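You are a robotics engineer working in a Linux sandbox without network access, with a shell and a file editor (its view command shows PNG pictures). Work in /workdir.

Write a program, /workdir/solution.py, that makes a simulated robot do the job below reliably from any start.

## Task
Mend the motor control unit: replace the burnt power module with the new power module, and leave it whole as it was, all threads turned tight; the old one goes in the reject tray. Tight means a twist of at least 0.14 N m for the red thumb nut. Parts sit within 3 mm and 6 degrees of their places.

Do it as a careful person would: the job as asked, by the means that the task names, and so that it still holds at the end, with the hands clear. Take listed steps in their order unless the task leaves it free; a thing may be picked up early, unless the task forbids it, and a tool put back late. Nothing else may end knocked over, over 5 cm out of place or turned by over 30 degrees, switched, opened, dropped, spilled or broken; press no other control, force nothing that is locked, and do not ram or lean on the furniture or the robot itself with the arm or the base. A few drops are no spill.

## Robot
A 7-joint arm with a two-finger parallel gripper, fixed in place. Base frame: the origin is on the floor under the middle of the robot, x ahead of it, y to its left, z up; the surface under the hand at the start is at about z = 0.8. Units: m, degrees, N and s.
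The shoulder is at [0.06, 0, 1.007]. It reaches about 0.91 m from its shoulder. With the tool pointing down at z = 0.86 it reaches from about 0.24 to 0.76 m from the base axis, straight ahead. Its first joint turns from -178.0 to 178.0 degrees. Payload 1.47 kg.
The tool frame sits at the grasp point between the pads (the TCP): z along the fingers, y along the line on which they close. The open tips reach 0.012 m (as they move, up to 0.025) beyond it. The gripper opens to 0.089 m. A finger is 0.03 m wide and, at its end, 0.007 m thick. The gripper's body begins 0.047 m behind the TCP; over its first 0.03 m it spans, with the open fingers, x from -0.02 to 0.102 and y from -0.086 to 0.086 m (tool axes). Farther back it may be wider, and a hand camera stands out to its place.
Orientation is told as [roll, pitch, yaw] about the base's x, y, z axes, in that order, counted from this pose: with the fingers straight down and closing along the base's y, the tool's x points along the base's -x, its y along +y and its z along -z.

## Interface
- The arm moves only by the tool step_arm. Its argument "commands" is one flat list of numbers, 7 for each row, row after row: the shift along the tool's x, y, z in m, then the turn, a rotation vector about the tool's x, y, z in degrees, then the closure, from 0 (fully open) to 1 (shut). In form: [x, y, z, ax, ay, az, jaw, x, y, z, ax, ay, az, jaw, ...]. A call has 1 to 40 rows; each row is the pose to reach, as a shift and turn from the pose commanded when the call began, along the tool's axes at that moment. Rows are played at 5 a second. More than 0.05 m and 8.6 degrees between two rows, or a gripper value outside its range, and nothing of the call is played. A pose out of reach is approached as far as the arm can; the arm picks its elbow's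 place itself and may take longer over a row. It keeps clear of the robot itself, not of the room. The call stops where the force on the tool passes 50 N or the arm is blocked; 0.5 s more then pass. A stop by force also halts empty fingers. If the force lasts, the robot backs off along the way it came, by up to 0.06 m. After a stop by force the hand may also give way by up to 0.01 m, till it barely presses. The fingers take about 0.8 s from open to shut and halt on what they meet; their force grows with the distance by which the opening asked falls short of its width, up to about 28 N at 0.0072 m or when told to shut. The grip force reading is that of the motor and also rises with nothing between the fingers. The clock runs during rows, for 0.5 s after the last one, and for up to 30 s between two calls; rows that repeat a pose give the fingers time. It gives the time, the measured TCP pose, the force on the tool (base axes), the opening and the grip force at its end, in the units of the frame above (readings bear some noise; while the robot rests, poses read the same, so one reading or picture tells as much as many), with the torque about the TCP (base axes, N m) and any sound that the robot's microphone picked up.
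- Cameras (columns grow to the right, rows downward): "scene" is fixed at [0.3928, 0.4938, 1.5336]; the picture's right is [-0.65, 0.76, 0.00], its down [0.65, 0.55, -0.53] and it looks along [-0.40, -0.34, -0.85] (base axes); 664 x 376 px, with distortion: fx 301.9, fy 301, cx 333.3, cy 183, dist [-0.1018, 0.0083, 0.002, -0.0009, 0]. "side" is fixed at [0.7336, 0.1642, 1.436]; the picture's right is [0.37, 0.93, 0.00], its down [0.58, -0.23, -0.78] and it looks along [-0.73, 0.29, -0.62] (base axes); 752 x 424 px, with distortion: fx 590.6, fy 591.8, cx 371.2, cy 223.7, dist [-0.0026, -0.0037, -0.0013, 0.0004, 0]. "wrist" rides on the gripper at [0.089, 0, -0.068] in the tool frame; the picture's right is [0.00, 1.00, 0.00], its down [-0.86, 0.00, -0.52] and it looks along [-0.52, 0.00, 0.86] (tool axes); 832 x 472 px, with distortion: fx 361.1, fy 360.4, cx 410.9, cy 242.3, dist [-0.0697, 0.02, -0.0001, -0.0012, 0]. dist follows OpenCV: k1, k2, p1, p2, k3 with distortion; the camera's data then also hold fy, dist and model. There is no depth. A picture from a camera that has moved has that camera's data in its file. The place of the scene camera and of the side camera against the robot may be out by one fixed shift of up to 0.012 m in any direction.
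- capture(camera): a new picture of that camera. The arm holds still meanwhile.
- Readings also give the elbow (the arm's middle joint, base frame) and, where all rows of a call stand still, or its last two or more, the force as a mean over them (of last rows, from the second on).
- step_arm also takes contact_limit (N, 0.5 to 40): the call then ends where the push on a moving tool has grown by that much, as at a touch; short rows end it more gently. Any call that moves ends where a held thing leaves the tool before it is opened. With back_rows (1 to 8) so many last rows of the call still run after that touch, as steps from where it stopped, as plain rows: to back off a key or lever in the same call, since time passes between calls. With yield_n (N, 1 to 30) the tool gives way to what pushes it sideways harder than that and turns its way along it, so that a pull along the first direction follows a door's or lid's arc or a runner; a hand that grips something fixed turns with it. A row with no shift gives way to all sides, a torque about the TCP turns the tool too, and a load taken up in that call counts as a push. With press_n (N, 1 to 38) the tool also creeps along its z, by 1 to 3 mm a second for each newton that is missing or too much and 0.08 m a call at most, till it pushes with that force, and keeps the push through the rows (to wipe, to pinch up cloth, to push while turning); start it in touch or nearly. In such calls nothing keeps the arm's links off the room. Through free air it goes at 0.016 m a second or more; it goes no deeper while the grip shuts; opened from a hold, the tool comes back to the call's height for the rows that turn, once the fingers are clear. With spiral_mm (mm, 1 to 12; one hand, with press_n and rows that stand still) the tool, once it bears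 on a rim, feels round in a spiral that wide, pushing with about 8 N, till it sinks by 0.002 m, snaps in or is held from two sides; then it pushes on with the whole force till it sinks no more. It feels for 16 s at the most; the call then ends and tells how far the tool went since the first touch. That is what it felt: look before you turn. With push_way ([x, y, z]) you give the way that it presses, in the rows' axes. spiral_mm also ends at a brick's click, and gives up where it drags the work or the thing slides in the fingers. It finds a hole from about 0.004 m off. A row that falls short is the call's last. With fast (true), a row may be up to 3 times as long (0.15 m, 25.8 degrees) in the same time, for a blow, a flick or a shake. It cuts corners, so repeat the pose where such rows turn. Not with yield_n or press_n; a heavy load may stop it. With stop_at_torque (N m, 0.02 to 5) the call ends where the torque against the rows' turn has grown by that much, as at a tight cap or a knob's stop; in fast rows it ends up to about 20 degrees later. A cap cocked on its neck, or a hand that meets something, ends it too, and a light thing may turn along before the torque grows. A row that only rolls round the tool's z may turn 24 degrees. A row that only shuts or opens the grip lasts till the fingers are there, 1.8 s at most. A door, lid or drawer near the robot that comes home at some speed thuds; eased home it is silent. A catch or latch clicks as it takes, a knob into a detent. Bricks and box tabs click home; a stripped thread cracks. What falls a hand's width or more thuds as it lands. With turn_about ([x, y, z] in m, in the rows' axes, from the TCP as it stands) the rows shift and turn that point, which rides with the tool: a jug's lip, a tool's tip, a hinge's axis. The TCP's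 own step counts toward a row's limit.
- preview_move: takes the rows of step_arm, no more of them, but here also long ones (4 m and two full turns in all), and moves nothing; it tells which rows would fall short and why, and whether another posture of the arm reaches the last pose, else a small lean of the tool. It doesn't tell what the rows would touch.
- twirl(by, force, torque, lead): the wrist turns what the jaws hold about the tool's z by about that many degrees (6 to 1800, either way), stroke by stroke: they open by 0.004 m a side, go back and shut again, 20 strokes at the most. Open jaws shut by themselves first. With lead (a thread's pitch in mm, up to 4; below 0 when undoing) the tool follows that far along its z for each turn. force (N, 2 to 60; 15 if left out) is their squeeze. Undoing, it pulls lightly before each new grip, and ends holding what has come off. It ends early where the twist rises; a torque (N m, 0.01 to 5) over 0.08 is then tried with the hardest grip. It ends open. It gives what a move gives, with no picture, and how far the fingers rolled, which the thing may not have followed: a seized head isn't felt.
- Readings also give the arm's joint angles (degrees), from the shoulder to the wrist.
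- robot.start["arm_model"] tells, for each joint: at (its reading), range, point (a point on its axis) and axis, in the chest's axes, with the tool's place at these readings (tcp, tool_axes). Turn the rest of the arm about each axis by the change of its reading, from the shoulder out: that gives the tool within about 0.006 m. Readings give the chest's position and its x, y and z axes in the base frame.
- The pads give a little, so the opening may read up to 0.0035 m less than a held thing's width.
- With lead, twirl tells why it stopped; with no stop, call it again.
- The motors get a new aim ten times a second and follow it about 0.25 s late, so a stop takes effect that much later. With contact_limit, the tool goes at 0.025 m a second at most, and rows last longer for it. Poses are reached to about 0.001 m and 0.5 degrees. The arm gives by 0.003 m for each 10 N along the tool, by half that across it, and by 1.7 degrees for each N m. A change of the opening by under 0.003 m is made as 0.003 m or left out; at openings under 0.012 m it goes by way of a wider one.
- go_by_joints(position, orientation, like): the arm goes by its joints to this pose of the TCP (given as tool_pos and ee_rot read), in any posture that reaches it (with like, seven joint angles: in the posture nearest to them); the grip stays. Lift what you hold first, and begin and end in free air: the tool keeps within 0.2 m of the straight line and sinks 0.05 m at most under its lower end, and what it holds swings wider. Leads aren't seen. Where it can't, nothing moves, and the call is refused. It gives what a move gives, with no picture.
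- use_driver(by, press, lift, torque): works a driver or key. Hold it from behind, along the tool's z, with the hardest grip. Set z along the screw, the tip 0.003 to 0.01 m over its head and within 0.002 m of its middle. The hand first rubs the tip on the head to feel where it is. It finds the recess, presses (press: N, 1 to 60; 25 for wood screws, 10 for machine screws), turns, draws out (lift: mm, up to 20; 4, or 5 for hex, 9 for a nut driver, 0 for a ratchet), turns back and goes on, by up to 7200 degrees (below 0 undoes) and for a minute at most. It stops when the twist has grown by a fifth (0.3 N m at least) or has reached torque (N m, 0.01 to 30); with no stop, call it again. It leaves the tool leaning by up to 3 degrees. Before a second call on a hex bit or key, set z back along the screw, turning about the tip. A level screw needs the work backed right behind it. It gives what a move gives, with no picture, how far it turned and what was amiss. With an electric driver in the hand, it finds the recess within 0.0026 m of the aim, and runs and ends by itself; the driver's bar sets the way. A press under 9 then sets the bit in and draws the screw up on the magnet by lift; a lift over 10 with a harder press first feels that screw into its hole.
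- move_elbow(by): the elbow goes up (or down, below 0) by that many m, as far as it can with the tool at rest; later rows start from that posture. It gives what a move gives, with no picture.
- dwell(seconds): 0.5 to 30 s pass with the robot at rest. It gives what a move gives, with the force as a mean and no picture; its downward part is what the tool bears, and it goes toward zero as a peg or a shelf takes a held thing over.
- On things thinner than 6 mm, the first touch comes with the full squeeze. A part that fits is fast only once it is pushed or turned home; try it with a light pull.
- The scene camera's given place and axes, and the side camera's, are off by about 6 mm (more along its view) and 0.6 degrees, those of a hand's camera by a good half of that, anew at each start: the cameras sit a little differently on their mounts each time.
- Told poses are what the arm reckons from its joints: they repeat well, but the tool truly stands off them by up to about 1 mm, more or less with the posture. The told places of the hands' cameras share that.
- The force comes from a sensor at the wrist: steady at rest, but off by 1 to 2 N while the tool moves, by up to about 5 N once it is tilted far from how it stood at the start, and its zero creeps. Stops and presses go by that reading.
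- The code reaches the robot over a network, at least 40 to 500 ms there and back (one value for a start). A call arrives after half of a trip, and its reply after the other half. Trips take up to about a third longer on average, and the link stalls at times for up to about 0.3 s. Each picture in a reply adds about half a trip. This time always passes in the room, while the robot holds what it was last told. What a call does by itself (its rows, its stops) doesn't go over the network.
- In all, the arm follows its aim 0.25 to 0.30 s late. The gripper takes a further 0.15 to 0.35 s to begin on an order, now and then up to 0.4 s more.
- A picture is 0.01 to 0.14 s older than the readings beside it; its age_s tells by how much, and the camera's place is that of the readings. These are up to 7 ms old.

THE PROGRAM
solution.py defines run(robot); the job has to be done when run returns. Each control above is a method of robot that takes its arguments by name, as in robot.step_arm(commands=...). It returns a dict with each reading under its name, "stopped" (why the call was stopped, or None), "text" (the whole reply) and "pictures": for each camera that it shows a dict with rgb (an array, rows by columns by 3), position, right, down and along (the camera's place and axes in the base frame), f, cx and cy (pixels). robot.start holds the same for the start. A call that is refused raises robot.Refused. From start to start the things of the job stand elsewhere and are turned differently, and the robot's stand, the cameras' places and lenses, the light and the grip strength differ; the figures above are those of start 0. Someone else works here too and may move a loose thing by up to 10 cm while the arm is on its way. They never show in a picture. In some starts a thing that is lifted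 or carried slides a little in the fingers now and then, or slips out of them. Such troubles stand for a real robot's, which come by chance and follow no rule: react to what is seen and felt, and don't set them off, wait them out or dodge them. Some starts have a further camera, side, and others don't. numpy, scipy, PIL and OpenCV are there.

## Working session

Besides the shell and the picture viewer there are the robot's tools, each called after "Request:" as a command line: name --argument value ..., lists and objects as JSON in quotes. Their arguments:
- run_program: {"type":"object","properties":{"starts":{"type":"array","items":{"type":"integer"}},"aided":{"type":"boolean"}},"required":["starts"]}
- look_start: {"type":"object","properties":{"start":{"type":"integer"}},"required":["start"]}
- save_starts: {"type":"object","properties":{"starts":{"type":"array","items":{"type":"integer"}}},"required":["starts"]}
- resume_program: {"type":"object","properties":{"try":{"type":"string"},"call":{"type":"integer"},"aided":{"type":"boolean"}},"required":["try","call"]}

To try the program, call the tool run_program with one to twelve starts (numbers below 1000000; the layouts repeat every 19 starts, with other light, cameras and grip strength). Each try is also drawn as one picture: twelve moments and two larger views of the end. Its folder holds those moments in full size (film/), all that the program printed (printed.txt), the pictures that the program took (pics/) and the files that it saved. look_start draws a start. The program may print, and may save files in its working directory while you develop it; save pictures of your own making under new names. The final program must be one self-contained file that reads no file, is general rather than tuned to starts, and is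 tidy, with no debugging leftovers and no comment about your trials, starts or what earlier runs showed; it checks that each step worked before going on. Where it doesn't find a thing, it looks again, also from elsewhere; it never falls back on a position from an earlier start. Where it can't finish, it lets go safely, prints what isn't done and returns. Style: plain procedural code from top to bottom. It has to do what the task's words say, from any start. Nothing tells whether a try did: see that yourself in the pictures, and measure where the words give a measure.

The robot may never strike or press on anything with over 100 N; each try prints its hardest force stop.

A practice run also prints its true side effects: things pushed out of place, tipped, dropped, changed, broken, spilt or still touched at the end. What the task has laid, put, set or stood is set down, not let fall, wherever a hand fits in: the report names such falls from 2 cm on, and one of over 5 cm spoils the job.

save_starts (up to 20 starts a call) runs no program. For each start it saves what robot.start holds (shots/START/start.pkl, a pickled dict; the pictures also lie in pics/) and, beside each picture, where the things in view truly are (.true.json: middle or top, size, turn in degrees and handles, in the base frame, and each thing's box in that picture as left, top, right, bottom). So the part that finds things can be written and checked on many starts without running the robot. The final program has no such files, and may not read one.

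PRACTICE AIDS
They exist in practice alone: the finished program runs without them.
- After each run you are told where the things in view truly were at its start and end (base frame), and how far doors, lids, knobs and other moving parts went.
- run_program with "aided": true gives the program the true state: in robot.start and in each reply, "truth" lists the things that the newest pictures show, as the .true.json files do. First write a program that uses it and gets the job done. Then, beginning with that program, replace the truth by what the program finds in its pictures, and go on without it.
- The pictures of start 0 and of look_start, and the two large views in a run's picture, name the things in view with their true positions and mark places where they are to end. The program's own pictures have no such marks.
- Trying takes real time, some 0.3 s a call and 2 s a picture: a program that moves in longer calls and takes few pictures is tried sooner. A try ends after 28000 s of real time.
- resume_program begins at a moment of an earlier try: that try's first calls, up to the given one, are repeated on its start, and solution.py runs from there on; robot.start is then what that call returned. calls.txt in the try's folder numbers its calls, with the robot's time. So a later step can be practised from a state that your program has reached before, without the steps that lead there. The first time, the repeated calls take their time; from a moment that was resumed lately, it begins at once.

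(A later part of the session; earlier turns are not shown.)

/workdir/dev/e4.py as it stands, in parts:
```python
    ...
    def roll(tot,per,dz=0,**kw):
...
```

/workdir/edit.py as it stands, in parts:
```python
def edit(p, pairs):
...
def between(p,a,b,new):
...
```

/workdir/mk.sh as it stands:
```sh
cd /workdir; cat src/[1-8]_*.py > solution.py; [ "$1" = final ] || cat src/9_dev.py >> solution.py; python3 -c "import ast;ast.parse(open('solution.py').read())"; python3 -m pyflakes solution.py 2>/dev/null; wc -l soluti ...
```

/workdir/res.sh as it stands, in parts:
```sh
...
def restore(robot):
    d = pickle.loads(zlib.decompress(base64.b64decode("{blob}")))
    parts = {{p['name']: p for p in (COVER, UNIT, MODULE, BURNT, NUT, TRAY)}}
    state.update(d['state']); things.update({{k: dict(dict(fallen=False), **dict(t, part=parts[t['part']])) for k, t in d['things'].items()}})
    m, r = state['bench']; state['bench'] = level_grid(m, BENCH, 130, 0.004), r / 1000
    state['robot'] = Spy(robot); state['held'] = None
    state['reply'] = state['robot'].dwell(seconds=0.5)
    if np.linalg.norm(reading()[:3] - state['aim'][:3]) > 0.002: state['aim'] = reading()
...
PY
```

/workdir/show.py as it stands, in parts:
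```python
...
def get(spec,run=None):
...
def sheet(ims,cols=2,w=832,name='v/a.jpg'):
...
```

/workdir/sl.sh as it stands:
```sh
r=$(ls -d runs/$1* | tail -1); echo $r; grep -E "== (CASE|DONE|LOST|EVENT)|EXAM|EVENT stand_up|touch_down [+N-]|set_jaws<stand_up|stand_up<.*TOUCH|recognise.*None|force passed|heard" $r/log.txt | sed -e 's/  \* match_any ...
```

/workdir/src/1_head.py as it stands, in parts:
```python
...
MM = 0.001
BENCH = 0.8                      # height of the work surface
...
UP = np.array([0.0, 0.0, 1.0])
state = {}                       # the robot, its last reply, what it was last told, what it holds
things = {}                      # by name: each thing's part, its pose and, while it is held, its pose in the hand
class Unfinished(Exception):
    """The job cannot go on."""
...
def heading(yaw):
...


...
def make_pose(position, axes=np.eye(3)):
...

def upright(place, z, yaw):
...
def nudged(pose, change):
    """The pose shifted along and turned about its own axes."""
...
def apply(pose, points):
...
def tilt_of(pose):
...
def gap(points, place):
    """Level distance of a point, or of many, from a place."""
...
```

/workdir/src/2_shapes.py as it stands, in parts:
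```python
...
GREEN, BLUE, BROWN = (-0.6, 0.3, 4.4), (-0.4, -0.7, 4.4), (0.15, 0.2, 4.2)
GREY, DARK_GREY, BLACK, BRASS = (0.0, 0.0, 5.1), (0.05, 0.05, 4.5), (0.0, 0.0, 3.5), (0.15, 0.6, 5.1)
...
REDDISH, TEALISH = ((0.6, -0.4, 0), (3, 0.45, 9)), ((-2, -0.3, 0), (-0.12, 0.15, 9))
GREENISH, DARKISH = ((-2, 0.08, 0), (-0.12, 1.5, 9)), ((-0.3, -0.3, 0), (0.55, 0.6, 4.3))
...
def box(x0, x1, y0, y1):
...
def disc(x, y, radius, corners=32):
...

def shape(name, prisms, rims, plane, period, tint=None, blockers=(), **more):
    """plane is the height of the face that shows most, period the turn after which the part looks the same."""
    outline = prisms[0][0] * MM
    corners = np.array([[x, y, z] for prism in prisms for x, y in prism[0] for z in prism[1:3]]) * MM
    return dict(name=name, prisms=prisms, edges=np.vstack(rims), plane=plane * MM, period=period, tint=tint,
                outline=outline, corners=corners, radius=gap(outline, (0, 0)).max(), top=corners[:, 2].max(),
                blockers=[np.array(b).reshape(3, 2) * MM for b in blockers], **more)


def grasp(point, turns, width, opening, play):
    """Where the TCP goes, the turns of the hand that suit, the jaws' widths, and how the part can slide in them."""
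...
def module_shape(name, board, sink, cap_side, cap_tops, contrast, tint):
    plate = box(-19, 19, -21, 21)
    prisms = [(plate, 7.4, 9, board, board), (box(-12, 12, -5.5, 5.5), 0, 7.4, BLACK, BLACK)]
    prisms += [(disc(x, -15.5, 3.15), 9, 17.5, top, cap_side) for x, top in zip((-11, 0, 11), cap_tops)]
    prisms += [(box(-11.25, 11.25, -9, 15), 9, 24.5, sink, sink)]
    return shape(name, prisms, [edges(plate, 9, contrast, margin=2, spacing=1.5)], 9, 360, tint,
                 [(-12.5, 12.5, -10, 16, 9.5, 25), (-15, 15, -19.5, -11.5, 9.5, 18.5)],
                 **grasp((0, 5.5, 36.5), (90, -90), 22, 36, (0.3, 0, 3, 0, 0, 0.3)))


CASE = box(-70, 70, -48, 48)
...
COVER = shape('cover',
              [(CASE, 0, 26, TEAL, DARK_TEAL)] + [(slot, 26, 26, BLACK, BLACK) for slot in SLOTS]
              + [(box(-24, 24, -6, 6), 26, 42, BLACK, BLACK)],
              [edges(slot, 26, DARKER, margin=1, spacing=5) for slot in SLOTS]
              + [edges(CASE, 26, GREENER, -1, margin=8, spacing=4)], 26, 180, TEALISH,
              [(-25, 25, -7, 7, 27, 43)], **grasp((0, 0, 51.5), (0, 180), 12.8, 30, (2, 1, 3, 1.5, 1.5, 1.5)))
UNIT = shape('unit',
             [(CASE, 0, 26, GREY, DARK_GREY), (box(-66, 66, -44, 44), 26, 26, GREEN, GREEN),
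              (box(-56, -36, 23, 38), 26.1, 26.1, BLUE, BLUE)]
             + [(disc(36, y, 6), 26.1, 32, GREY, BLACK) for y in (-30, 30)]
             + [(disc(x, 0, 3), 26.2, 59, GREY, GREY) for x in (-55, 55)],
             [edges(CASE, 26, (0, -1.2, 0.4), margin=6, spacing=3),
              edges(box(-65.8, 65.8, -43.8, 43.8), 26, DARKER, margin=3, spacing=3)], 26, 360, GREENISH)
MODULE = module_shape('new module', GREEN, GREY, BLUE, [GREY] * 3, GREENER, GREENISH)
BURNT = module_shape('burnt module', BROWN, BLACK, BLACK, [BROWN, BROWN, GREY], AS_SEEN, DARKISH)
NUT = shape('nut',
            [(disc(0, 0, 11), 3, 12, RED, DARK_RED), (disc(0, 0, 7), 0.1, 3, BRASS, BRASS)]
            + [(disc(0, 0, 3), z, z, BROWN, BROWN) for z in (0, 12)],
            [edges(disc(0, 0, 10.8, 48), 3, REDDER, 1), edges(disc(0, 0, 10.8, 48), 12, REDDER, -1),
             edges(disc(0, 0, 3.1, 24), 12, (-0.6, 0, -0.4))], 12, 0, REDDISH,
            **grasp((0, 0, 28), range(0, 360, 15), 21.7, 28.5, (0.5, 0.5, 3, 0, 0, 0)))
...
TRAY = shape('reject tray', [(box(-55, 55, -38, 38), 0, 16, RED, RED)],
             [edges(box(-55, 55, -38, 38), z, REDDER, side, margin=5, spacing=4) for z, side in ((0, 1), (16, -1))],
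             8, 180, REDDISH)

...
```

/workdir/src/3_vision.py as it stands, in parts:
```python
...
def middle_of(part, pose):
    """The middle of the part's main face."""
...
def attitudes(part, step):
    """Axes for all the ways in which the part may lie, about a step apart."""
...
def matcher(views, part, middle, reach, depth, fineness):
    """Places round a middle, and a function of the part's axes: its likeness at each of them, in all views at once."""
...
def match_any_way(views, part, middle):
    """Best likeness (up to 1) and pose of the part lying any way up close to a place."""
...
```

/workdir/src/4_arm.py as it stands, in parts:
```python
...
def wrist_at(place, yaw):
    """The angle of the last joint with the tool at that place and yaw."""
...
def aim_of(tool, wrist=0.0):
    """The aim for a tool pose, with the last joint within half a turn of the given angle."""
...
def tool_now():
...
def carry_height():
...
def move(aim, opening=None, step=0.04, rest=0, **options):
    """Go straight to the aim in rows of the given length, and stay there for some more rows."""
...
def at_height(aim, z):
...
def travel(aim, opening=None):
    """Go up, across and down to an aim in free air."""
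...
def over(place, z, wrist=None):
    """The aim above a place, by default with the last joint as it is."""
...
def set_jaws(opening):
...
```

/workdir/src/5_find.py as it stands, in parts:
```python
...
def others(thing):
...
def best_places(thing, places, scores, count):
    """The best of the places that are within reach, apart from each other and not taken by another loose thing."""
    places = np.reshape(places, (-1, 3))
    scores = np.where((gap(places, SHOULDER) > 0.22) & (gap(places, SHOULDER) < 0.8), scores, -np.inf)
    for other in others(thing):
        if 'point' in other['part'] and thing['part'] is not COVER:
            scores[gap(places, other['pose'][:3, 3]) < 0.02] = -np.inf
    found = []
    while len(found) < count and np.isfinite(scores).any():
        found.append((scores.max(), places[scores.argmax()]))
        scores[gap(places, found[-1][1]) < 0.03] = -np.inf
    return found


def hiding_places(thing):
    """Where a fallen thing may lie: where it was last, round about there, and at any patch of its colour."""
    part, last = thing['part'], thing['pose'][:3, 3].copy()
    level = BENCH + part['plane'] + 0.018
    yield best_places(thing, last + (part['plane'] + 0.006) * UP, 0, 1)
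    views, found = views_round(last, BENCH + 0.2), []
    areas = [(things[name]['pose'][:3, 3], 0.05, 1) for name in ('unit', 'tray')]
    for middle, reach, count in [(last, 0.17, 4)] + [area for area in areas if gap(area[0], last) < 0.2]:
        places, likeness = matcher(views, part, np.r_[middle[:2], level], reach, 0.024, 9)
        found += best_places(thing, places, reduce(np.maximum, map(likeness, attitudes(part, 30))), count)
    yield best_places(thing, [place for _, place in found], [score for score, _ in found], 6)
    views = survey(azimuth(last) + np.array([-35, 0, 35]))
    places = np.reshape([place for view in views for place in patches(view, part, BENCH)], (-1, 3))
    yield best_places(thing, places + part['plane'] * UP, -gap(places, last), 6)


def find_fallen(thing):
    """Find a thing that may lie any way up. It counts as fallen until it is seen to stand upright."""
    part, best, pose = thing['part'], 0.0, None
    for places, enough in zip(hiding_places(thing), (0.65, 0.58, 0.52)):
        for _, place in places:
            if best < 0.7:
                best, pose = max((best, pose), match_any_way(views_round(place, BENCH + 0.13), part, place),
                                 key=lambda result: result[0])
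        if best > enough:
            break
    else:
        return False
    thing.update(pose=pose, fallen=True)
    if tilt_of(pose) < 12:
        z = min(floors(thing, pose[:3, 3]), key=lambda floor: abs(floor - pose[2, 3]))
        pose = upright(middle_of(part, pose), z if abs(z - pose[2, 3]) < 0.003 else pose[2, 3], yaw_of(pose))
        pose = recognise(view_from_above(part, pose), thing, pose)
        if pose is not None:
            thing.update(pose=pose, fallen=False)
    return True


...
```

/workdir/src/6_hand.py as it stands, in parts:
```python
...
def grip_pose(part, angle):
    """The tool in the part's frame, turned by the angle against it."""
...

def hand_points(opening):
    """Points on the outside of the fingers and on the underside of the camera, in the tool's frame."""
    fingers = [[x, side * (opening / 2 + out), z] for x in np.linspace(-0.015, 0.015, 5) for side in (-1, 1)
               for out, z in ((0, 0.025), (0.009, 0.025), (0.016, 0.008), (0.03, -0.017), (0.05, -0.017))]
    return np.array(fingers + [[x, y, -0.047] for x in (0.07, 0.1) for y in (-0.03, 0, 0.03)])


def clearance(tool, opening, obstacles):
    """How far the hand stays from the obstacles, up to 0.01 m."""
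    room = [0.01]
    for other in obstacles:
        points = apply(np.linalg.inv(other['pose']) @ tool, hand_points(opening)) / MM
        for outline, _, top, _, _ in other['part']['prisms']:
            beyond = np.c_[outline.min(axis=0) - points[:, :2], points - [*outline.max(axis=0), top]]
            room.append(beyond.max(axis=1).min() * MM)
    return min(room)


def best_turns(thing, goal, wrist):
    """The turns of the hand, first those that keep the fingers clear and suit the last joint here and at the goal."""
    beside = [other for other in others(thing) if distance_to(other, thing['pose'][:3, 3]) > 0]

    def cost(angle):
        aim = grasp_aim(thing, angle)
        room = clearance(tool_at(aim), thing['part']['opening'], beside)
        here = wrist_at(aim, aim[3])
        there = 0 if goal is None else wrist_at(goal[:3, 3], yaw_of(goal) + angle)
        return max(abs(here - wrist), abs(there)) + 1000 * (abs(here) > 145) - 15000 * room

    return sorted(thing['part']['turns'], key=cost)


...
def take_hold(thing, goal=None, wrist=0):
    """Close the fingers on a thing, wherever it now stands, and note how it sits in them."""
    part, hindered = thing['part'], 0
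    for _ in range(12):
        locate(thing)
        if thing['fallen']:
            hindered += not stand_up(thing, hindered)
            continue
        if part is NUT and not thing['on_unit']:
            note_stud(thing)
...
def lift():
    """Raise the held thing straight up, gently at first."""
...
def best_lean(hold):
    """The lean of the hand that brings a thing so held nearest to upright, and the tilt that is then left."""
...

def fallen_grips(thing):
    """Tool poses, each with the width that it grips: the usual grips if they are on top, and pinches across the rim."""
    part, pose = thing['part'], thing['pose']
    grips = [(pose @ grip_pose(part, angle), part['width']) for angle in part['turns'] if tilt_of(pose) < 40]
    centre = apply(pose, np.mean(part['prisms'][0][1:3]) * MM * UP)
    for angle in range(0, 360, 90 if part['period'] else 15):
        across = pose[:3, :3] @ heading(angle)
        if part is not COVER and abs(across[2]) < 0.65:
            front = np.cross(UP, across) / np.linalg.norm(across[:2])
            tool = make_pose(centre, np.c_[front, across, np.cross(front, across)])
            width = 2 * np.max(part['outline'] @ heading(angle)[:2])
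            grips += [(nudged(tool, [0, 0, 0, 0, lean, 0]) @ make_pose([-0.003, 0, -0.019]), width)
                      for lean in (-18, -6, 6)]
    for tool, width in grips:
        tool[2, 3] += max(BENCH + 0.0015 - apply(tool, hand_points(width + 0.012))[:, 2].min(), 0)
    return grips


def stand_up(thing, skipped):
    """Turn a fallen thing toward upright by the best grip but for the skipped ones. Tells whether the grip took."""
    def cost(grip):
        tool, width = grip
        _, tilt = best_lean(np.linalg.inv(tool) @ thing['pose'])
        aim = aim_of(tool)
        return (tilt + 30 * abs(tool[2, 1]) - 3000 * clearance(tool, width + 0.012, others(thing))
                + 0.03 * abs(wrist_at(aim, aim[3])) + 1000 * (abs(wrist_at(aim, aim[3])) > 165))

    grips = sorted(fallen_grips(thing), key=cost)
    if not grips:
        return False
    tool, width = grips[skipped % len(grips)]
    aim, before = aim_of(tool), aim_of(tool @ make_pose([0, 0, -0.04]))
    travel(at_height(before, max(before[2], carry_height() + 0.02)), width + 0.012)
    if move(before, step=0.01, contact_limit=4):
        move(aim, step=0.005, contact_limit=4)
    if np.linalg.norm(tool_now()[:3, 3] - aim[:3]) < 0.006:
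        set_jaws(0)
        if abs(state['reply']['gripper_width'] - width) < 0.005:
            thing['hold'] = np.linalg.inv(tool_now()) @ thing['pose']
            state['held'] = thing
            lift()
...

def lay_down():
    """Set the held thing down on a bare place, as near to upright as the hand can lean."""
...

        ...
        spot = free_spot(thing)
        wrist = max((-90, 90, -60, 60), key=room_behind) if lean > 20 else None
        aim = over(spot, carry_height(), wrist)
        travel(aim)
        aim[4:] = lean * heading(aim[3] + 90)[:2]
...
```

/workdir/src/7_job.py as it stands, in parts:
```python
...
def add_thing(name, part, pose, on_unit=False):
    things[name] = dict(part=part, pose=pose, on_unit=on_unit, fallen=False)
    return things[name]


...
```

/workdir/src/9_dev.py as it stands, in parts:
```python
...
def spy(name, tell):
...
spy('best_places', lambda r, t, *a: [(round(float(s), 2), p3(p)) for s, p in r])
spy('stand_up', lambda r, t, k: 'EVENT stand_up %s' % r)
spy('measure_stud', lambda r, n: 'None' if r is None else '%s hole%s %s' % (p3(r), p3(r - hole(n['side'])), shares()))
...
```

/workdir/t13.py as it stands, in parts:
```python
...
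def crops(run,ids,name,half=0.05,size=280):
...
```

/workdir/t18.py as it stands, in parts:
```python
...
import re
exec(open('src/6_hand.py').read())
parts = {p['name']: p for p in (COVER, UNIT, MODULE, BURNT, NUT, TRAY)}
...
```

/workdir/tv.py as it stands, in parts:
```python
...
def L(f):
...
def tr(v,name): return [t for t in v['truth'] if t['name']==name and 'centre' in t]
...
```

```bash
cd /workdir && bash sl.sh 034 | head -70
```

```text
runs/034_start30
== CASE new module unit (239.6 548.8 800.0) next call 16
EXAM new module sc0.45 (243.0 546.0 818.8) y15.6 t146.3 ERR(-16.6 28.3 -27.4) y-132 tt145
EXAM new module sc0.72 (258.5 517.3 846.6) y146.6 t147.5 ERR(-0.6 -0.0 0.3) y-1 tt145
[38] stand_up<take_hold 452.5 (269.8 515.7 866.1) w 0.0541 j7 100.7 stopped in row 9: TOUCH
  * stand_up EVENT stand_up False
EXAM new module sc0.69 (259.0 517.7 845.8) y-33.8 t145.4 ERR(0.3 0.2 -0.3) y179 tt145
[49] stand_up<take_hold 502.6 (265.6 519.8 864.0) w 0.0541 j7 107.5 stopped in row 9: TOUCH
  * stand_up EVENT stand_up False
EXAM new module sc0.70 (258.4 518.1 846.7) y145.9 t146.3 ERR(-0.3 0.7 0.5) y-1 tt145
[60] stand_up<take_hold 552.4 (260.9 522.6 861.3) w 0.0536 j7 111.9 stopped in row 8: TOUCH
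[61] set_jaws<stand_up 554.4 (260.9 521.7 861.3) w 0.0421 j7 111.6
  * touch_down -0.3
  * stand_up EVENT stand_up True
EXAM new module sc0.74 (454.2 477.2 818.6) y-42.3 t113.7 ERR(-1.1 0.8 -1.3) y1 tt118
[81] set_jaws<stand_up 626.4 (452.3 478.5 833.7) w 0.0421 j7 -82.0
  * touch_down -1.3
  * stand_up EVENT stand_up True
EXAM new module sc0.79 (470.2 463.2 800.4) y138.5 t0.0 ERR(0.2 -0.8 0.6) y-1 tt0
== DONE new module True 3.0818977050492212e-06
== CASE new module None (458.5 474.7 800.0) next call 116
EXAM new module sc0.13 (474.4 454.4 801.7) y42.7 t102.3 ERR(135.5 -5.1 -12.9) y19 tt180
EXAM new module sc0.87 (333.9 469.9 824.0) y22.5 t177.5 ERR(0.4 -0.3 -0.2) y-2 tt180
[139] set_jaws<stand_up 816.0 (333.3 472.3 834.5) w 0.038 j7 -38.4
  * touch_down +0.1
  * stand_up EVENT stand_up True
EXAM new module sc0.77 (457.9 472.9 822.2) y45.6 t111.1 ERR(-1.2 -0.0 -0.2) y-0 tt112
[159] set_jaws<stand_up 883.8 (450.5 479.9 838.6) w 0.038 j7 -64.7
  * touch_down -1.4
  * stand_up EVENT stand_up True
EXAM new module sc0.78 (458.8 474.1 800.4) y42.0 t1.3 ERR(-0.3 0.8 0.6) y0 tt0
== DONE new module True 2.073121636892169e-05
== CASE new module unit (257.0 594.8 800.0) next call 191
EXAM new module sc0.28 (246.4 579.3 820.6) y-179.9 t72.4 ERR(-57.7 6.5 -12.7) y90 tt163
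EXAM new module sc0.67 (297.5 582.7 849.9) y88.7 t160.9 ERR(0.4 -0.5 1.3) y-1 tt163
EXAM new module sc0.35 (228.5 737.6 795.0) y-164.3 t74.4 ERR(-72.8 165.4 -38.7) y106 tt163
EXAM new module sc0.58 (369.3 707.1 817.5) y-78.2 t170.8 ERR(66.4 122.8 -31.6) y-168 tt163
EXAM new module sc0.31 (176.4 722.2 812.8) y-93.6 t156.2 ERR(-127.1 142.4 -35.4) y176 tt163
EXAM new module sc0.39 (105.0 556.0 828.5) y39.7 t164.7 ERR(-192.8 -27.5 -20.3) y-50 tt163
[238] set_jaws<stand_up 1235.9 (303.5 578.9 861.0) w 0.0432 j7 56.1
[239] set_jaws<stand_up 1237.5 (303.6 578.8 861.0) w 0.0549 j7 56.1
  * stand_up EVENT stand_up False
EXAM new module sc0.66 (296.8 583.4 848.6) y89.2 t161.6 ERR(-0.3 -0.1 0.0) y0 tt163
[251] set_jaws<stand_up 1291.9 (298.8 579.8 860.0) w 0.0432 j7 64.0
[252] set_jaws<stand_up 1293.5 (298.7 579.7 860.0) w 0.0549 j7 64.0
  * stand_up EVENT stand_up False
EXAM new module sc0.67 (297.3 583.0 849.0) y88.4 t161.8 ERR(0.1 -1.5 0.4) y-1 tt163
[264] set_jaws<stand_up 1348.0 (295.1 579.9 859.9) w 0.0432 j7 75.8
[265] set_jaws<stand_up 1349.7 (295.1 579.9 859.8) w 0.0549 j7 75.8
  * stand_up EVENT stand_up False
EXAM new module sc0.65 (297.6 583.3 847.9) y89.5 t166.6 ERR(-0.8 -0.7 -1.0) y0 tt163
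EXAM new module sc0.68 (297.8 583.3 848.3) y89.2 t161.7 ERR(0.5 -0.6 -0.3) y0 tt163
EXAM new module sc0.32 (229.3 739.5 797.0) y144.3 t60.7 ERR(-70.6 165.1 -34.0) y55 tt163
EXAM new module sc0.31 (165.4 719.0 795.4) y-88.0 t92.6 ERR(-147.8 133.5 -42.1) y-177 tt163
EXAM new module sc0.55 (364.8 705.8 822.3) y101.6 t172.6 ERR(62.3 120.6 -26.8) y13 tt163
[306] stand_up<take_hold 1588.0 (294.1 588.3 863.0) w 0.0541 j7 -2.1 stopped in row 9: TOUCH
[307] set_jaws<stand_up 1589.8 (293.2 588.8 864.3) w 0.0421 j7 -2.2
== EVENT stuck
EXAM new module sc0.67 (297.6 582.6 848.6) y89.5 t159.0 ERR(-0.1 -0.4 0.1) y1 tt162
[322] set_jaws<stand_up 1645.5 (303.5 578.5 859.1) w 0.0437 j7 56.4
[323] set_jaws<stand_up 1647.2 (303.5 578.4 859.1) w 0.0559 j7 56.4
  * stand_up EVENT stand_up False
EXAM new module sc0.67 (298.1 582.9 848.9) y89.4 t161.3 ERR(-0.1 -0.1 0.3) y0 tt162
[335] set_jaws<stand_up 1701.6 (300.1 578.8 860.1) w 0.0432 j7 64.6
[336] set_jaws<stand_up 1703.3 (300.1 578.7 860.1) w 0.0549 j7 64.6
  * stand_up EVENT stand_up False
EXAM new module sc0.67 (297.6 582.8 849.3) y88.3 t162.9 ERR(-0.8 -1.0 0.6) y-1 tt162
[348] set_jaws<stand_up 1757.9 (295.2 579.8 860.3) w 0.0432 j7 77.7
[349] set_jaws<stand_up 1759.5 (295.2 579.7 860.3) w 0.0549 j7 77.7
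  * stand_up EVENT stand_up False
```

```bash
cd /workdir && cat tv.py | head -40; cat > t19.py <<'E'
from t13 import *
ims=crops('034_start30',[3,17],'motor control unit',0.09,560)
sheet(ims,2,560)
E
python3 t19.py
```

```text
import sys,glob,pickle,time; sys.path.insert(0,'/workdir')
for f in ['1_head','2_shapes','3_vision','4_arm','5_find']: exec(open(f'/workdir/src/{f}.py').read())
from show import sheet
state['held']=None; state['correction']=np.zeros(6)
def L(f):
    d=pickle.load(open(f,'rb')); r=d['r']
    if 'corr' in d: state['correction']=d['corr'] if d['corr'] is not None else np.zeros(6)
    tool=make_pose(r['tool_pos'],Rotation.from_euler('xyz',r['ee_rot'],degrees=True).as_matrix()@TOOL_DOWN)
    state['mount']=d['mount'] if 'mount' in d else np.linalg.inv(tool)@camera_of(d['pic'])
    v=make_view(d['pic'],r['gripper_width']); v['rgb']=d['pic']['rgb']; v['truth']=d['truth'] or []; v['file']=f; v['w']=r['gripper_width']; v['things']=d.get('things')
    return v
def tr(v,name): return [t for t in v['truth'] if t['name']==name and 'centre' in t]
def cal(run,verbose=True):
    state.pop('correction',None)
    vs=[L(f'runs/{run}/cal{k}.pkl') for k in range(4)]; t=tr(vs[0],'control unit cover')[0]
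    poses=[];o=''
    for v in vs:
        sc,p=match(v,COVER,np.array(t['centre'])+[0.005,-0.005,0],0.826,0.025,None if not poses else [yaw_of(poses[0])])
        p,sh=max((fit([v],COVER,nudged(p,[dx,0,0,0,0,0]),[.004,.004,.006,.5,.5,2],(7,4,2)) for dx in(0,-.007,.007)),key=lambda x:x[1]); poses.append(p); o+=f' {sc:.2f}/{sh:.2f}'
    c,p,e=calibrate(vs,poses); state['correction']=c
    if verbose: print(run,o,np.round(c[:3]*1e3,1),np.round(c[3:],2),'err',np.round((p[:2,3]-t['centre'][:2])*1e3,1),round(wrap(yaw_of(p)-t['yaw'],180),1),'med',round(e,2))
    return p
def overlay(v,part,pose,h=None,size=416):
    c=project(v,apply(pose,[0,0,part['plane']])); 
    if h is None: h=np.abs(project(v,apply(pose,part['edges'][:,:3]))-c).max()*1.25+6
    k=size/(2*h); M=np.array([[k,0,-(c[0]-h)*k],[0,k,-(c[1]-h)*k]])
    im=cv2.warpAffine(v['rgb'][:,:,::-1].copy(),M,(size,size),flags=cv2.INTER_CUBIC)
    for q in project(v,apply(pose,part['edges'][:,:3])): cv2.circle(im,tuple(((q-c+h)*k).round().astype(int)),1,(255,0,255),-1)
    pts,pix,n,_=find_edges(v,part,pose,2)
    for q in pix: cv2.circle(im,tuple(((q-c+h)*k).round().astype(int)),1,(0,255,255),-1)
    return im
RUNS=[f'015_start{s}' for s in (0,1,3,4,5,6,7,8)]
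if __name__=='__main__':
    for r in RUNS+['006_start0','006_start2','006_start13']:
        t0=time.time(); cal(r)
    print(time.time()-t0)
```

View /workdir/v/a.jpg

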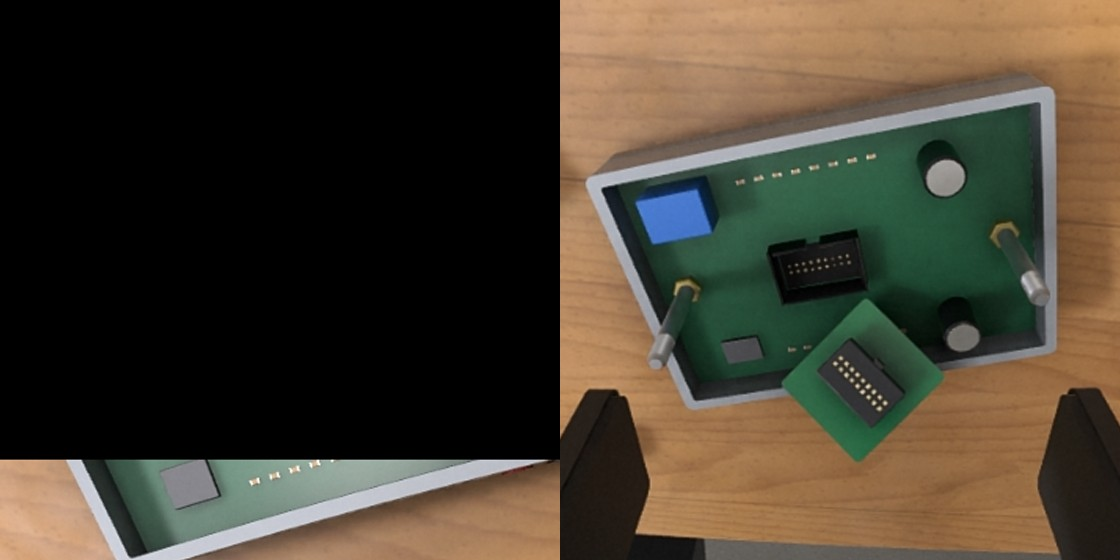

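```bash
cd /workdir && cp -r src src_034 && cat > e1.py <<'E'
from edit import *
edit('src/2_shapes.py', [
('''def shape(name, prisms, rims, plane, period, tint=None, blockers=(), **more):
    """plane is the height of the face that shows most, period the turn after which the part looks the same."""
''','''def walls(outline, top):
    """The four walls of an open box, each as two opposite corners, its bottom and its top."""
    return [(np.array([a, b - 4 * np.sign(b)]), 0, top) for a, b in zip(outline, np.roll(outline, -1, axis=0))]


def shape(name, prisms, rims, plane, period, tint=None, blockers=(), solids=None, **more):
    """plane is the height of the face that shows most, period the turn after which the part looks the same."""
'''),
('''                blockers=[np.array(b).reshape(3, 2) * MM for b in blockers], **more)''',
 '''                blockers=[np.array(b).reshape(3, 2) * MM for b in blockers], solids=solids or prisms, **more)'''),
('''                 **grasp((0, 5.5, 36.5), (90, -90), 22, 36, (0.3, 0, 3, 0, 0, 0.3)))''',
 '''                 **grasp((0, 5.5, 36.5), (90, -90), 22, 36, (0.3, 0, 3, 0, 0, 0.3)))'''),
('''UNIT = shape('unit',
             [(CASE, 0, 26, GREY, DARK_GREY), (box(-66, 66, -44, 44), 26, 26, GREEN, GREEN),
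              (box(-56, -36, 23, 38), 26.1, 26.1, BLUE, BLUE)]
             + [(disc(36, y, 6), 26.1, 32, GREY, BLACK) for y in (-30, 30)]
             + [(disc(x, 0, 3), 26.2, 59, GREY, GREY) for x in (-55, 55)],
''','''FITTINGS = ([(box(-56, -36, 23, 38), 26.1, 26.1, BLUE, BLUE)]
            + [(disc(36, y, 6), 26.1, 32, GREY, BLACK) for y in (-30, 30)]
            + [(disc(x, 0, 3), 26.2, 59, GREY, GREY) for x in (-55, 55)])
UNIT = shape('unit', [(CASE, 0, 26, GREY, DARK_GREY), (box(-66, 66, -44, 44), 26, 26, GREEN, GREEN)] + FITTINGS,
'''),
('''spacing=3)], 26, 360, GREENISH)''', '''spacing=3)], 26, 360, GREENISH,
             solids=walls(CASE, 26) + [(CASE, 0, 14), (box(-22, 6, -8, 8), 14, 22)] + FITTINGS)'''),
('''             8, 180, REDDISH)''', '''             8, 180, REDDISH, solids=walls(box(-55, 55, -38, 38), 16))'''),
])
edit('src/5_find.py', [
("scores[gap(places, other['pose'][:3, 3]) < 0.02] = -np.inf", "scores[gap(places, other['pose'][:3, 3]) < other['part']['outline'].max() + 0.009] = -np.inf"),
("(0.65, 0.58, 0.52)", "(0.6, 0.59, 0.52)"),
("if best < 0.7:", "if best < 0.65:"),
])
between('src/6_hand.py', 'def hand_points(opening):', 'def best_turns', '''def hand_points(opening):
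    """Points on the fingers, also as they close by 0.006 m, and on the underside of the camera, in the tool's frame."""
    profile = [(out, 25) for out in range(-6, 10, 3)] + [(0, 12), (12, 17), (16, 8), (23, -4), (30, -17), (50, -17)]
    fingers = [[x, side * (opening / MM / 2 + out), z]
               for x in np.linspace(-15, 15, 9) for side in (-1, 1) for out, z in profile]
    return np.array(fingers + [[x, y, -47] for x in range(20, 101, 10) for y in range(-30, 31, 10)]) * MM


def clearance(tool, opening, obstacles):
    """How far the hand stays from the obstacles, up to 0.01 m."""
    room = [0.01]
    for other in obstacles:
        points = apply(np.linalg.inv(other['pose']) @ tool, hand_points(opening)) / MM
        for outline, _, top, *_ in other['part']['solids']:
            beyond = np.c_[outline.min(axis=0) - points[:, :2], points - [*outline.max(axis=0), top]]
            room.append(beyond.max(axis=1).min() * MM)
    return min(room)


''')
edit('src/6_hand.py', [
("            hindered += not stand_up(thing, hindered)\n", "            stand_up(thing)\n"),
("        wrist = max((-90, 90, -60, 60), key=room_behind) if lean > 20 else None\n        aim = over(spot, carry_height(), wrist)\n",
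 "        aim = over(spot, carry_height(), max((-90, 90, -60, 60), key=room_behind))\n"),
])
between('src/6_hand.py', 'def fallen_grips(thing):', 'def lay_down', '''def fallen_grips(thing):
    """Tool poses, each with the width that it grips: on the usual place or a module's plug if on top, and on the rim."""
    part, pose = thing['part'], thing['pose']
    grips = [(pose @ grip_pose(part, angle), part['width']) for angle in part['turns'] if tilt_of(pose) < 40]
    if part['period'] == 360 and tilt_of(pose) > 135:
        grips += [(pose @ upright((0, 0), -0.019, angle), 0.024 if angle % 180 else 0.011) for angle in range(0, 360, 90)]
    centre = apply(pose, np.mean(part['prisms'][0][1:3]) * MM * UP)
    for angle in range(0, 360, 90 if part['period'] else 15):
        across = pose[:3, :3] @ heading(angle)
        if part is not COVER and abs(across[2]) < 0.65:
            front = np.cross(UP, across) / np.linalg.norm(across[:2])
            tool = make_pose(centre, np.c_[front, across, np.cross(front, across)])
            width = 2 * np.max(part['outline'] @ heading(angle)[:2])
            grips += [(nudged(tool, [0, 0, 0, 0, lean, 0]) @ make_pose([along - 0.003, 0, -0.019]), width)
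                      for lean in (-18, -6, 6) for along in ((0, -0.01, 0.016) if part['period'] else (0,))]
    for tool, width in grips:
        tool[2, 3] += max(BENCH + 0.0015 - apply(tool, hand_points(width + 0.012))[:, 2].min(), 0)
    return grips


def stand_up(thing):
    """Turn a fallen thing toward upright, by a grip that has room and is unlike those that have failed."""
    def cost(grip):
        tool, width = grip
        hold, aim = np.linalg.inv(tool) @ thing['pose'], aim_of(tool)
        wrist, room = abs(wrist_at(aim, aim[3])), clearance(tool, width + 0.012, others(thing))
        failures = sum(abs(tool[:3, 1] @ way) > 0.9 and abs(width - size) < 0.002 for way, size in thing['failed'])
        return (best_lean(hold)[1] + 30 * abs(tool[2, 1]) + 1000 * abs(middle_of(thing['part'], hold)[0])
                + 15000 * max(0.004 - room, 0) + 40 * failures + 0.03 * wrist + 1000 * (wrist > 165))

    tool, width = min(fallen_grips(thing), key=cost, default=(None, 0))
    if tool is None:
        raise Unfinished('the %s lies so that it cannot be gripped' % thing['part']['name'])
    thing['failed'].append((tool[:3, 1], width))
    aim, before = aim_of(tool), aim_of(tool @ make_pose([0, 0, -0.04]))
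    travel(at_height(before, max(before[2], carry_height() + 0.02)), width + 0.012)
    if move(before, step=0.01, contact_limit=4):
        move(aim, step=0.005, contact_limit=4)
    if np.linalg.norm(tool_now()[:3, 3] - aim[:3]) < 0.006:
        set_jaws(0)
        if abs(state['reply']['gripper_width'] - width) < 0.004:
            thing['hold'] = np.linalg.inv(tool_now()) @ thing['pose']
            state['held'] = thing
            lift()
            thing['failed'].clear()
            return lay_down()
        set_jaws(max(width, state['reply']['gripper_width']) + 0.012)
    move(before, step=0.01, contact_limit=4)


''')
edit('src/7_job.py', [("on_unit=on_unit, fallen=False)", "on_unit=on_unit, fallen=False, failed=[])")])
edit('src/9_dev.py', [("spy('stand_up', lambda r, t, k: 'EVENT stand_up %s' % r)", "spy('stand_up', lambda r, t: 'EVENT stand_up %s' % (not t['failed']))")])
edit('res.sh', [("dict(fallen=False)", "dict(fallen=False, failed=[])")])
E
python3 e1.py && cat edit.py && bash mk.sh
```

```text
def edit(p, pairs):
    s=open(p).read()
    for a,b in pairs:
        assert s.count(a)==1,(p,a,s.count(a))
        s=s.replace(a,b)
    open(p,'w').write(s)
def between(p,a,b,new):
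    s=open(p).read(); i=s.index(a); j=s.index(b,i+1) if b else len(s)
    open(p,'w').write(s[:i]+new+s[j:])
1675 solution.py
```

```bash
cd /workdir && bash res.sh 026_start30 183 x/s1.py; tail -3 solution.py
```

```text
            log('== LOST', name, e); lost.add(name)
            if state['held']: break
    clear_hands()
```

Request:
resume_program --try "026_start30" --call 183 --aided true

```text
start 30: the program ran to its end; ended at 1910 s after 418 calls; force stops 0; side effects: none; picture: runs/035_start30/film.png
truly, at the start (base frame, m): motor control unit middle [0.25, 0.547, 0.83], turned 17.0 degrees; control unit cover middle [0.25, 0.547, 0.847], turned 17.0 degrees; power module middle [0.298, 0.411, 0.812], turned 174.0 degrees; red thumb nut middle [0.198, 0.531, 0.858], turned 17.0 degrees; red thumb nut middle [0.303, 0.563, 0.858], turned 17.0 degrees; reject tray top [0.368, 0.705, 0.802], turned -6.0 degrees; tested parts tray middle [0.21, 0.705, 0.808], turned 0.0 degrees
truly, at the end (base frame, m): motor control unit middle [0.25, 0.546, 0.83], turned 17.0 degrees; control unit cover middle [0.05, 0.548, 0.821], turned 36.0 degrees; power module middle [0.454, 0.469, 0.812], turned -45.0 degrees; red thumb nut middle [0.152, 0.431, 0.806], turned 19.0 degrees; red thumb nut middle [0.4, 0.519, 0.806], turned 12.0 degrees; burnt power module middle [0.282, 0.562, 0.831], turned -160.0 degrees; reject tray top [0.368, 0.705, 0.802], turned -6.0 degrees; parts scale tare button middle [0.077, 0.713, 0.819], slid to -0.0 (shut 0.0, open 0.002); parts scale middle [0.035, 0.775, 0.809], turned 0.0 degrees; tested parts tray middle [0.21, 0.705, 0.808], turned 0.0 degrees; flux pen middle [0.271, 0.775, 0.806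], turned -90.0 degrees; solder reel middle [0.165, 0.935, 0.84], turned to -0.0 degrees (shut 0.0, open 360.0); kit tray middle [0.01, 0.925, 0.808], turned 0.0 degrees; solder reel stand middle [0.165, 0.935, 0.824], turned 0.0 degrees; load switch board middle [0.27, 0.864, 0.808], turned 0.0 degrees; soldering tile middle [0.27, 0.86, 0.803], turned 0.0 degrees
truly, parts that move: parts scale tare button slides from 0 (shut) to 2 (open) mm: -0 at the start, -0 to -0 on the way, -0 at the end; solder reel turns from 0 (shut) to 360 (open) degrees: -0 at the start, -0 to -0 on the way, -0 at the end
```

```bash
cd /workdir; bash sl.sh 035 | cut -c1-125 | head -110
```

```text
runs/035_start30
== CASE new module unit (239.6 548.8 800.0) next call 16
EXAM new module sc0.37 (241.2 545.0 826.8) y17.1 t157.6 ERR(-28.6 18.3 -17.5) y-128 tt24
EXAM new module sc0.65 (262.3 530.3 823.8) y144.0 t27.0 ERR(-0.2 -0.4 1.7) y-1 tt24
[39] set_jaws<stand_up 454.5 (263.5 539.3 852.2) w 0.0424 j7 92.3
  * touch_down +1.8
  * stand_up EVENT stand_up True
EXAM new module sc0.79 (456.6 477.0 800.4) y-41.9 t0.5 ERR(0.6 -0.1 0.6) y-1 tt0
== DONE new module True 0.00025568801701019014
== CASE new module None (458.5 474.7 800.0) next call 71
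EXAM new module sc0.13 (478.4 454.5 801.6) y45.7 t101.3 ERR(-3.8 -104.2 -12.8) y-80 tt0
EXAM new module sc0.80 (474.3 569.4 799.6) y126.0 t1.7 ERR(-1.4 0.3 -0.2) y-0 tt0
== DONE new module True 0.00016188979136574216
== CASE new module unit (256.9 595.1 800.0) next call 106
EXAM new module sc0.37 (237.7 579.7 822.0) y-30.1 t65.8 ERR(10.0 1.7 -6.0) y8 tt39
EXAM new module sc0.67 (214.6 572.9 825.1) y-39.2 t41.9 ERR(0.3 -0.9 1.2) y-1 tt39
[129] set_jaws<stand_up 782.8 (219.2 570.7 850.8) w 0.0421 j7 111.7
  * touch_down -2.0
  * stand_up EVENT stand_up True
EXAM new module sc0.78 (455.2 477.9 802.0) y143.1 t0.8 ERR(-0.6 -0.1 2.2) y0 tt0
== DONE new module True 0.00016958091219249825
== CASE new module unit (236.1 526.1 800.0) next call 162
EXAM new module sc0.72 (235.5 518.1 843.7) y-80.0 t147.9 ERR(-0.4 0.6 1.3) y0 tt146
[173] set_jaws<stand_up 915.4 (238.6 502.7 857.0) w 0.0421 j7 156.8
  * touch_down -0.5
  * stand_up EVENT stand_up True
EXAM new module sc0.35 (452.0 479.2 800.5) y-131.3 t79.1 ERR(5.8 -5.0 -9.2) y91 tt180
EXAM new module sc0.86 (436.4 491.5 823.2) y137.7 t177.8 ERR(-0.6 -0.0 -1.0) y-0 tt180
[205] set_jaws<stand_up 1053.5 (434.5 493.6 834.7) w 0.0421 j7 -59.5
  * touch_down +0.0
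  * stand_up EVENT stand_up True
EXAM new module sc0.75 (457.9 474.5 818.7) y134.8 t114.6 ERR(-0.7 -0.5 -1.4) y-5 tt118
[225] set_jaws<stand_up 1121.9 (450.9 481.0 834.0) w 0.0424 j7 -65.1
  * touch_down -1.7
  * stand_up EVENT stand_up True
EXAM new module sc0.81 (457.6 473.3 809.5) y-36.6 t52.7 ERR(-0.7 -0.4 -0.0) y2 tt51
[245] set_jaws<stand_up 1190.7 (451.1 479.4 833.3) w 0.0421 j7 -65.9
  * touch_down -1.9
  * stand_up EVENT stand_up True
EXAM new module sc0.80 (455.1 480.6 800.4) y-39.4 t0.5 ERR(1.0 0.6 0.6) y-0 tt0
== DONE new module True 0.00010406587961525788
== CASE new module None (458.5 474.7 800.0) next call 278
EXAM new module sc0.13 (465.6 483.7 801.6) y23.9 t101.4 ERR(0.8 -135.6 -12.8) y61 tt0
EXAM new module sc0.82 (462.3 630.0 800.4) y-37.5 t0.0 ERR(0.3 -1.0 0.6) y-1 tt0
== DONE new module True inf
  * touch_down +0.2
== CASE burnt module unit (242.9 543.8 800.0) next call 331
EXAM burnt module sc0.41 (243.7 530.9 818.6) y-166.6 t90.9 ERR(-41.2 -19.2 -12.5) y-7 tt163
EXAM burnt module sc0.40 (240.7 555.4 810.4) y16.1 t70.8 ERR(-38.7 -17.9 -16.5) y176 tt163
EXAM burnt module sc0.44 (189.0 556.1 811.3) y108.1 t40.1 ERR(-85.7 -2.9 -10.3) y-92 tt163
EXAM burnt module sc0.38 (315.2 536.2 805.4) y-155.8 t37.2 ERR(25.8 -26.5 -15.8) y4 tt163
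EXAM burnt module sc0.29 (207.6 500.5 809.1) y-160.4 t23.5 ERR(-74.7 -56.6 -10.6) y-0 tt163
EXAM burnt module sc0.35 (300.0 592.6 811.0) y7.8 t37.0 ERR(12.0 26.4 -10.2) y168 tt163
EXAM burnt module sc0.40 (236.9 553.9 810.4) y20.2 t68.0 ERR(-40.7 -18.6 -16.0) y-180 tt163
EXAM burnt module sc0.29 (308.7 592.7 815.8) y-91.6 t60.7 ERR(16.7 27.0 -9.2) y68 tt163
EXAM burnt module sc0.18 (242.3 667.4 777.8) y-97.7 t68.8 ERR(-40.0 116.8 -48.8) y62 tt163
EXAM burnt module sc0.22 (254.8 685.4 794.2) y-175.4 t32.9 ERR(-33.8 123.1 -26.5) y-15 tt163
EXAM burnt module sc0.19 (305.2 791.0 801.0) y-155.0 t105.2
EXAM burnt module sc0.38 (83.7 712.1 804.0) y-87.2 t24.8 ERR(-202.8 152.5 -15.8) y73 tt163
== LOST burnt module the burnt module is not to be seen
```

```bash
cd /workdir && sed -n '/CASE burnt/,$p' runs/035_start30/log.txt | grep -E "PIC views_round|best_places" | head -16 | cut -c1-260; grep -B8 "DONE new module True inf" runs/035_start30/log.txt | cut -c1-170
```

```text
  * best_places [(0.0, '(243.4 541.1 830.5)')]
[334] PIC views_round<find_fallen
[336] PIC views_round<find_fallen
[338] PIC views_round<find_fallen
[340] PIC views_round<hiding_places
[342] PIC views_round<hiding_places
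[344] PIC views_round<hiding_places
  * best_places [(0.47, '(196.2 566.2 817.4)'), (0.38, '(315.8 531.6 807.8)'), (0.35, '(202.5 503.3 817.4)'), (0.34, '(287.5 591.4 827.0)')]
  * best_places [(0.54, '(244.5 540.0 817.4)')]
  * best_places [(0.54, '(244.5 540.0 817.4)'), (0.47, '(196.2 566.2 817.4)'), (0.38, '(315.8 531.6 807.8)'), (0.35, '(202.5 503.3 817.4)'), (0.34, '(287.5 591.4 827.0)')]
[346] PIC views_round<find_fallen
[348] PIC views_round<find_fallen
[350] PIC views_round<find_fallen
[352] PIC views_round<find_fallen
[354] PIC views_round<find_fallen
[356] PIC views_round<find_fallen
[304] take_hold<run 1383.7 (466.3 634.3 840.6) r -0.8 12.0 -127.4 F -0.3 -0.2 0.2 Tz 0.0 w 0.0359 j7 11.7
[305] set_jaws<take_hold 1384.9 (465.7 634.8 840.9) r -0.8 12.0 -127.4 F 0.1 0.2 0.5 Tz 0.01 w 0.0221 g 27.6 j7 11.7
[306] PIC note_hold<take_hold
  * note_hold new module (-7.6 -0.0 40.7) [0.0] (465.9 636.0 799.5) y-37.2 t12.0 ERR(2.5 2.9 -0.5) y1 tt0
[307] lift<run 1386.7 (465.7 634.6 852.9) r -0.8 12.0 -127.4 F 0.3 -0.3 -0.1 Tz 0.01 w 0.0221 j7 11.5
[308] lift<run 1388.5 (465.3 634.9 919.2) r -1.2 14.0 -127.5 F -0.4 -0.2 -0.8 Tz -0.01 w 0.0221 j7 11.0
[309] PIC run<<module>
  * slide inf (-7.6 -0.0 40.7) [0.0, 0.0, 0.0] (466.4 638.2 877.6) y-37.1 t14.3 ERR(2.8 4.6 -0.5) y1 tt2
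== DONE new module True inf
```

```bash
cd /workdir && cat > t19.py <<'E'
from t13 import *
ims=crops('035_start30',[334,336,338,340,342,344],'burnt power module',0.07,400)
sheet(ims,3,400)
E
python3 t19.py
```

```text
(no output)
```

View /workdir/v/a.jpg

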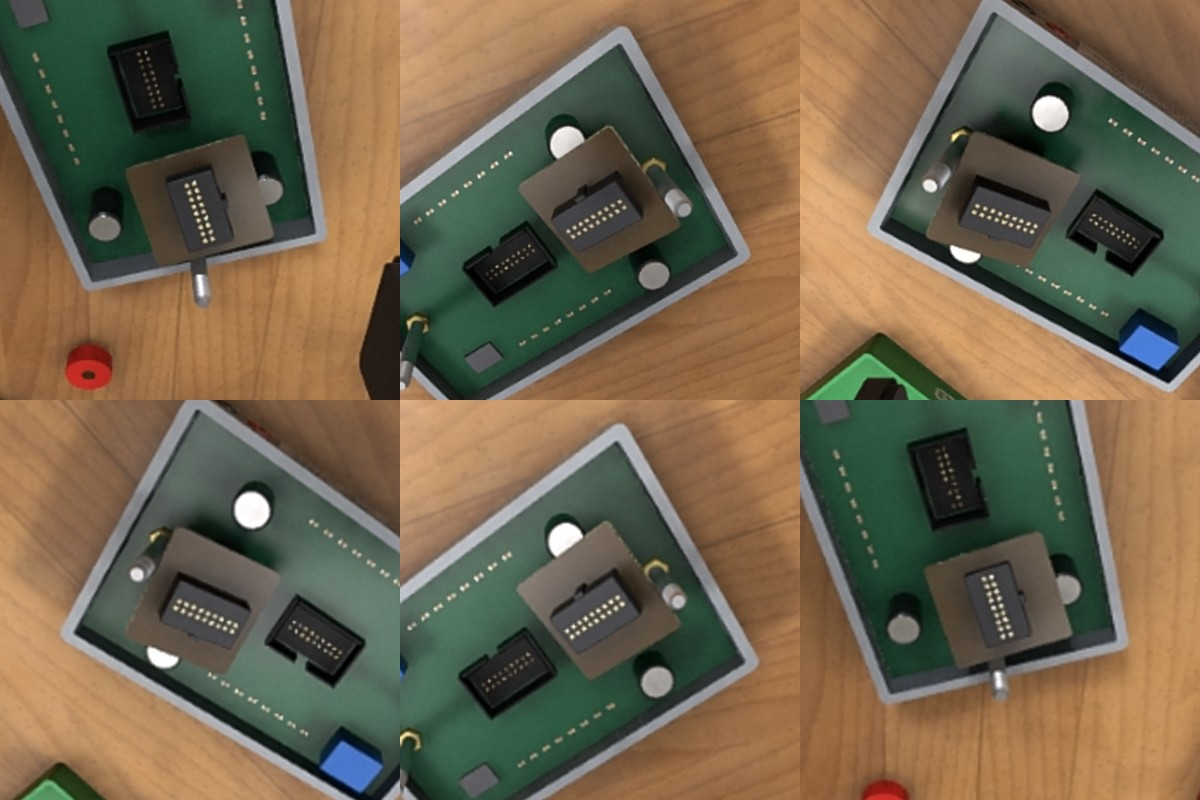

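```bash
cd /workdir && cat > t20.py <<'E'
from tv import *
views=[L(f'runs/035_start30/p{i:03d}.pkl') for i in (340,342,344)]
parts={'cover':COVER,'unit':UNIT,'first nut':NUT,'second nut':NUT,'new module':MODULE,'tray':TRAY,'burnt module':BURNT}
things.update({k:dict(t,part=parts[k]) for k,t in views[0]['things'].items()})
thing=things['burnt module']; part=BURNT
t=tr(views[0],'burnt power module')[0]; print(t['centre'],t.get('tilt'))
level = BENCH + part['plane'] + 0.018
for middle,reach in((thing['pose'][:3,3],0.17),(things['unit']['pose'][:3,3],0.05)):
  for depth,fine,step in((0.024,9,30),(0.024,12,30),(0.024,9,22.5)):
    t0=time.time()
    places, likeness = matcher(views, part, np.r_[middle[:2], level], reach, depth, fine)
    sc=reduce(np.maximum, map(likeness, attitudes(part, step)))
    near=gap(places,t['centre'])<0.012
    print(reach,fine,step,'true',round(sc[near].max(),2),np.round(places[near][sc[near].argmax()]*1e3),[(round(float(s),2),np.round(p*1e3).tolist()) for s,p in best_places(thing,places,sc.copy(),4)],round(time.time()-t0))
views=[L(f'runs/035_start30/p{i:03d}.pkl') for i in (334,336,338)]
for z in (0.825,0.835,0.845):
    s,p=match_any_way(views,part,np.r_[t['centre'][:2],z]); print(s,np.round(middle_of(part,p)*1e3),tilt_of(p))
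E
python3 t20.py
```

```text
[0.282, 0.562, 0.831] 163
0.17 9 30 true 0.23 [284. 560. 837.] [(0.47, [196.0, 566.0, 817.0]), (0.38, [316.0, 532.0, 808.0]), (0.35, [203.0, 503.0, 817.0]), (0.34, [287.0, 591.0, 827.0])] 27
0.17 12 30 true 0.2 [284. 558. 846.] [(0.46, [192.0, 558.0, 817.0]), (0.37, [317.0, 532.0, 808.0]), (0.35, [210.0, 503.0, 813.0]), (0.33, [411.0, 475.0, 846.0])] 38
0.17 9 22.5 true 0.25 [284. 560. 841.] [(0.5, [193.0, 566.0, 822.0]), (0.41, [303.0, 528.0, 822.0]), (0.37, [206.0, 510.0, 817.0]), (0.35, [303.0, 591.0, 817.0])] 61
0.05 9 30 true 0.53 [279. 562. 837.] [(0.54, [244.0, 540.0, 817.0]), (0.53, [279.0, 562.0, 837.0]), (0.21, [219.0, 593.0, 837.0]), (0.2, [298.0, 499.0, 837.0])] 12
0.05 12 30 true 0.54 [281. 563. 832.] [(0.54, [281.0, 563.0, 832.0]), (0.49, [244.0, 539.0, 817.0]), (0.21, [289.0, 497.0, 813.0]), (0.2, [227.0, 596.0, 832.0])] 17
0.05 9 22.5 true 0.57 [279. 562. 837.] [(0.57, [279.0, 562.0, 837.0]), (0.53, [244.0, 540.0, 817.0]), (0.22, [298.0, 499.0, 837.0]), (0.21, [219.0, 593.0, 837.0])] 31
0.6422212918599446 [281. 561. 833.] 163.1036282758793
0.6369524399439493 [281. 561. 833.] 163.00000000000003
0.6420957446098328 [281. 561. 833.] 162.50052885086777
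```

```bash
cd /workdir && python3 - <<'E'
from edit import *
edit('src/5_find.py', [("[(things[name]['pose'][:3, 3], 0.05, 1) for name in ('unit', 'tray')]", "[(things['unit']['pose'][:3, 3], 0.06, 3), (things['tray']['pose'][:3, 3], 0.045, 1)]"),
("[score for score, _ in found], 6)", "[score for score, _ in found], 7)")])
E
cat > x/s2.py <<'E'
SEED, LEAN = 5, 12
PLAN = [('burnt module', 'unit', [-8, 0]), ('burnt module', 'unit', [0, 30]), ('burnt module', 'tray', [0, 0]), ('burnt module', None, None), ('burnt module', 'unit', [15, 10]),
        ('burnt module', 'unit', [-8, 0]), ('burnt module', 'tray', [10, 10]), ('burnt module', 'cover', [30, 20])]
E
cat x/stress_body.py >> x/s2.py; bash res.sh 026_start30 183 x/s2.py
```

```text
(no output)
```

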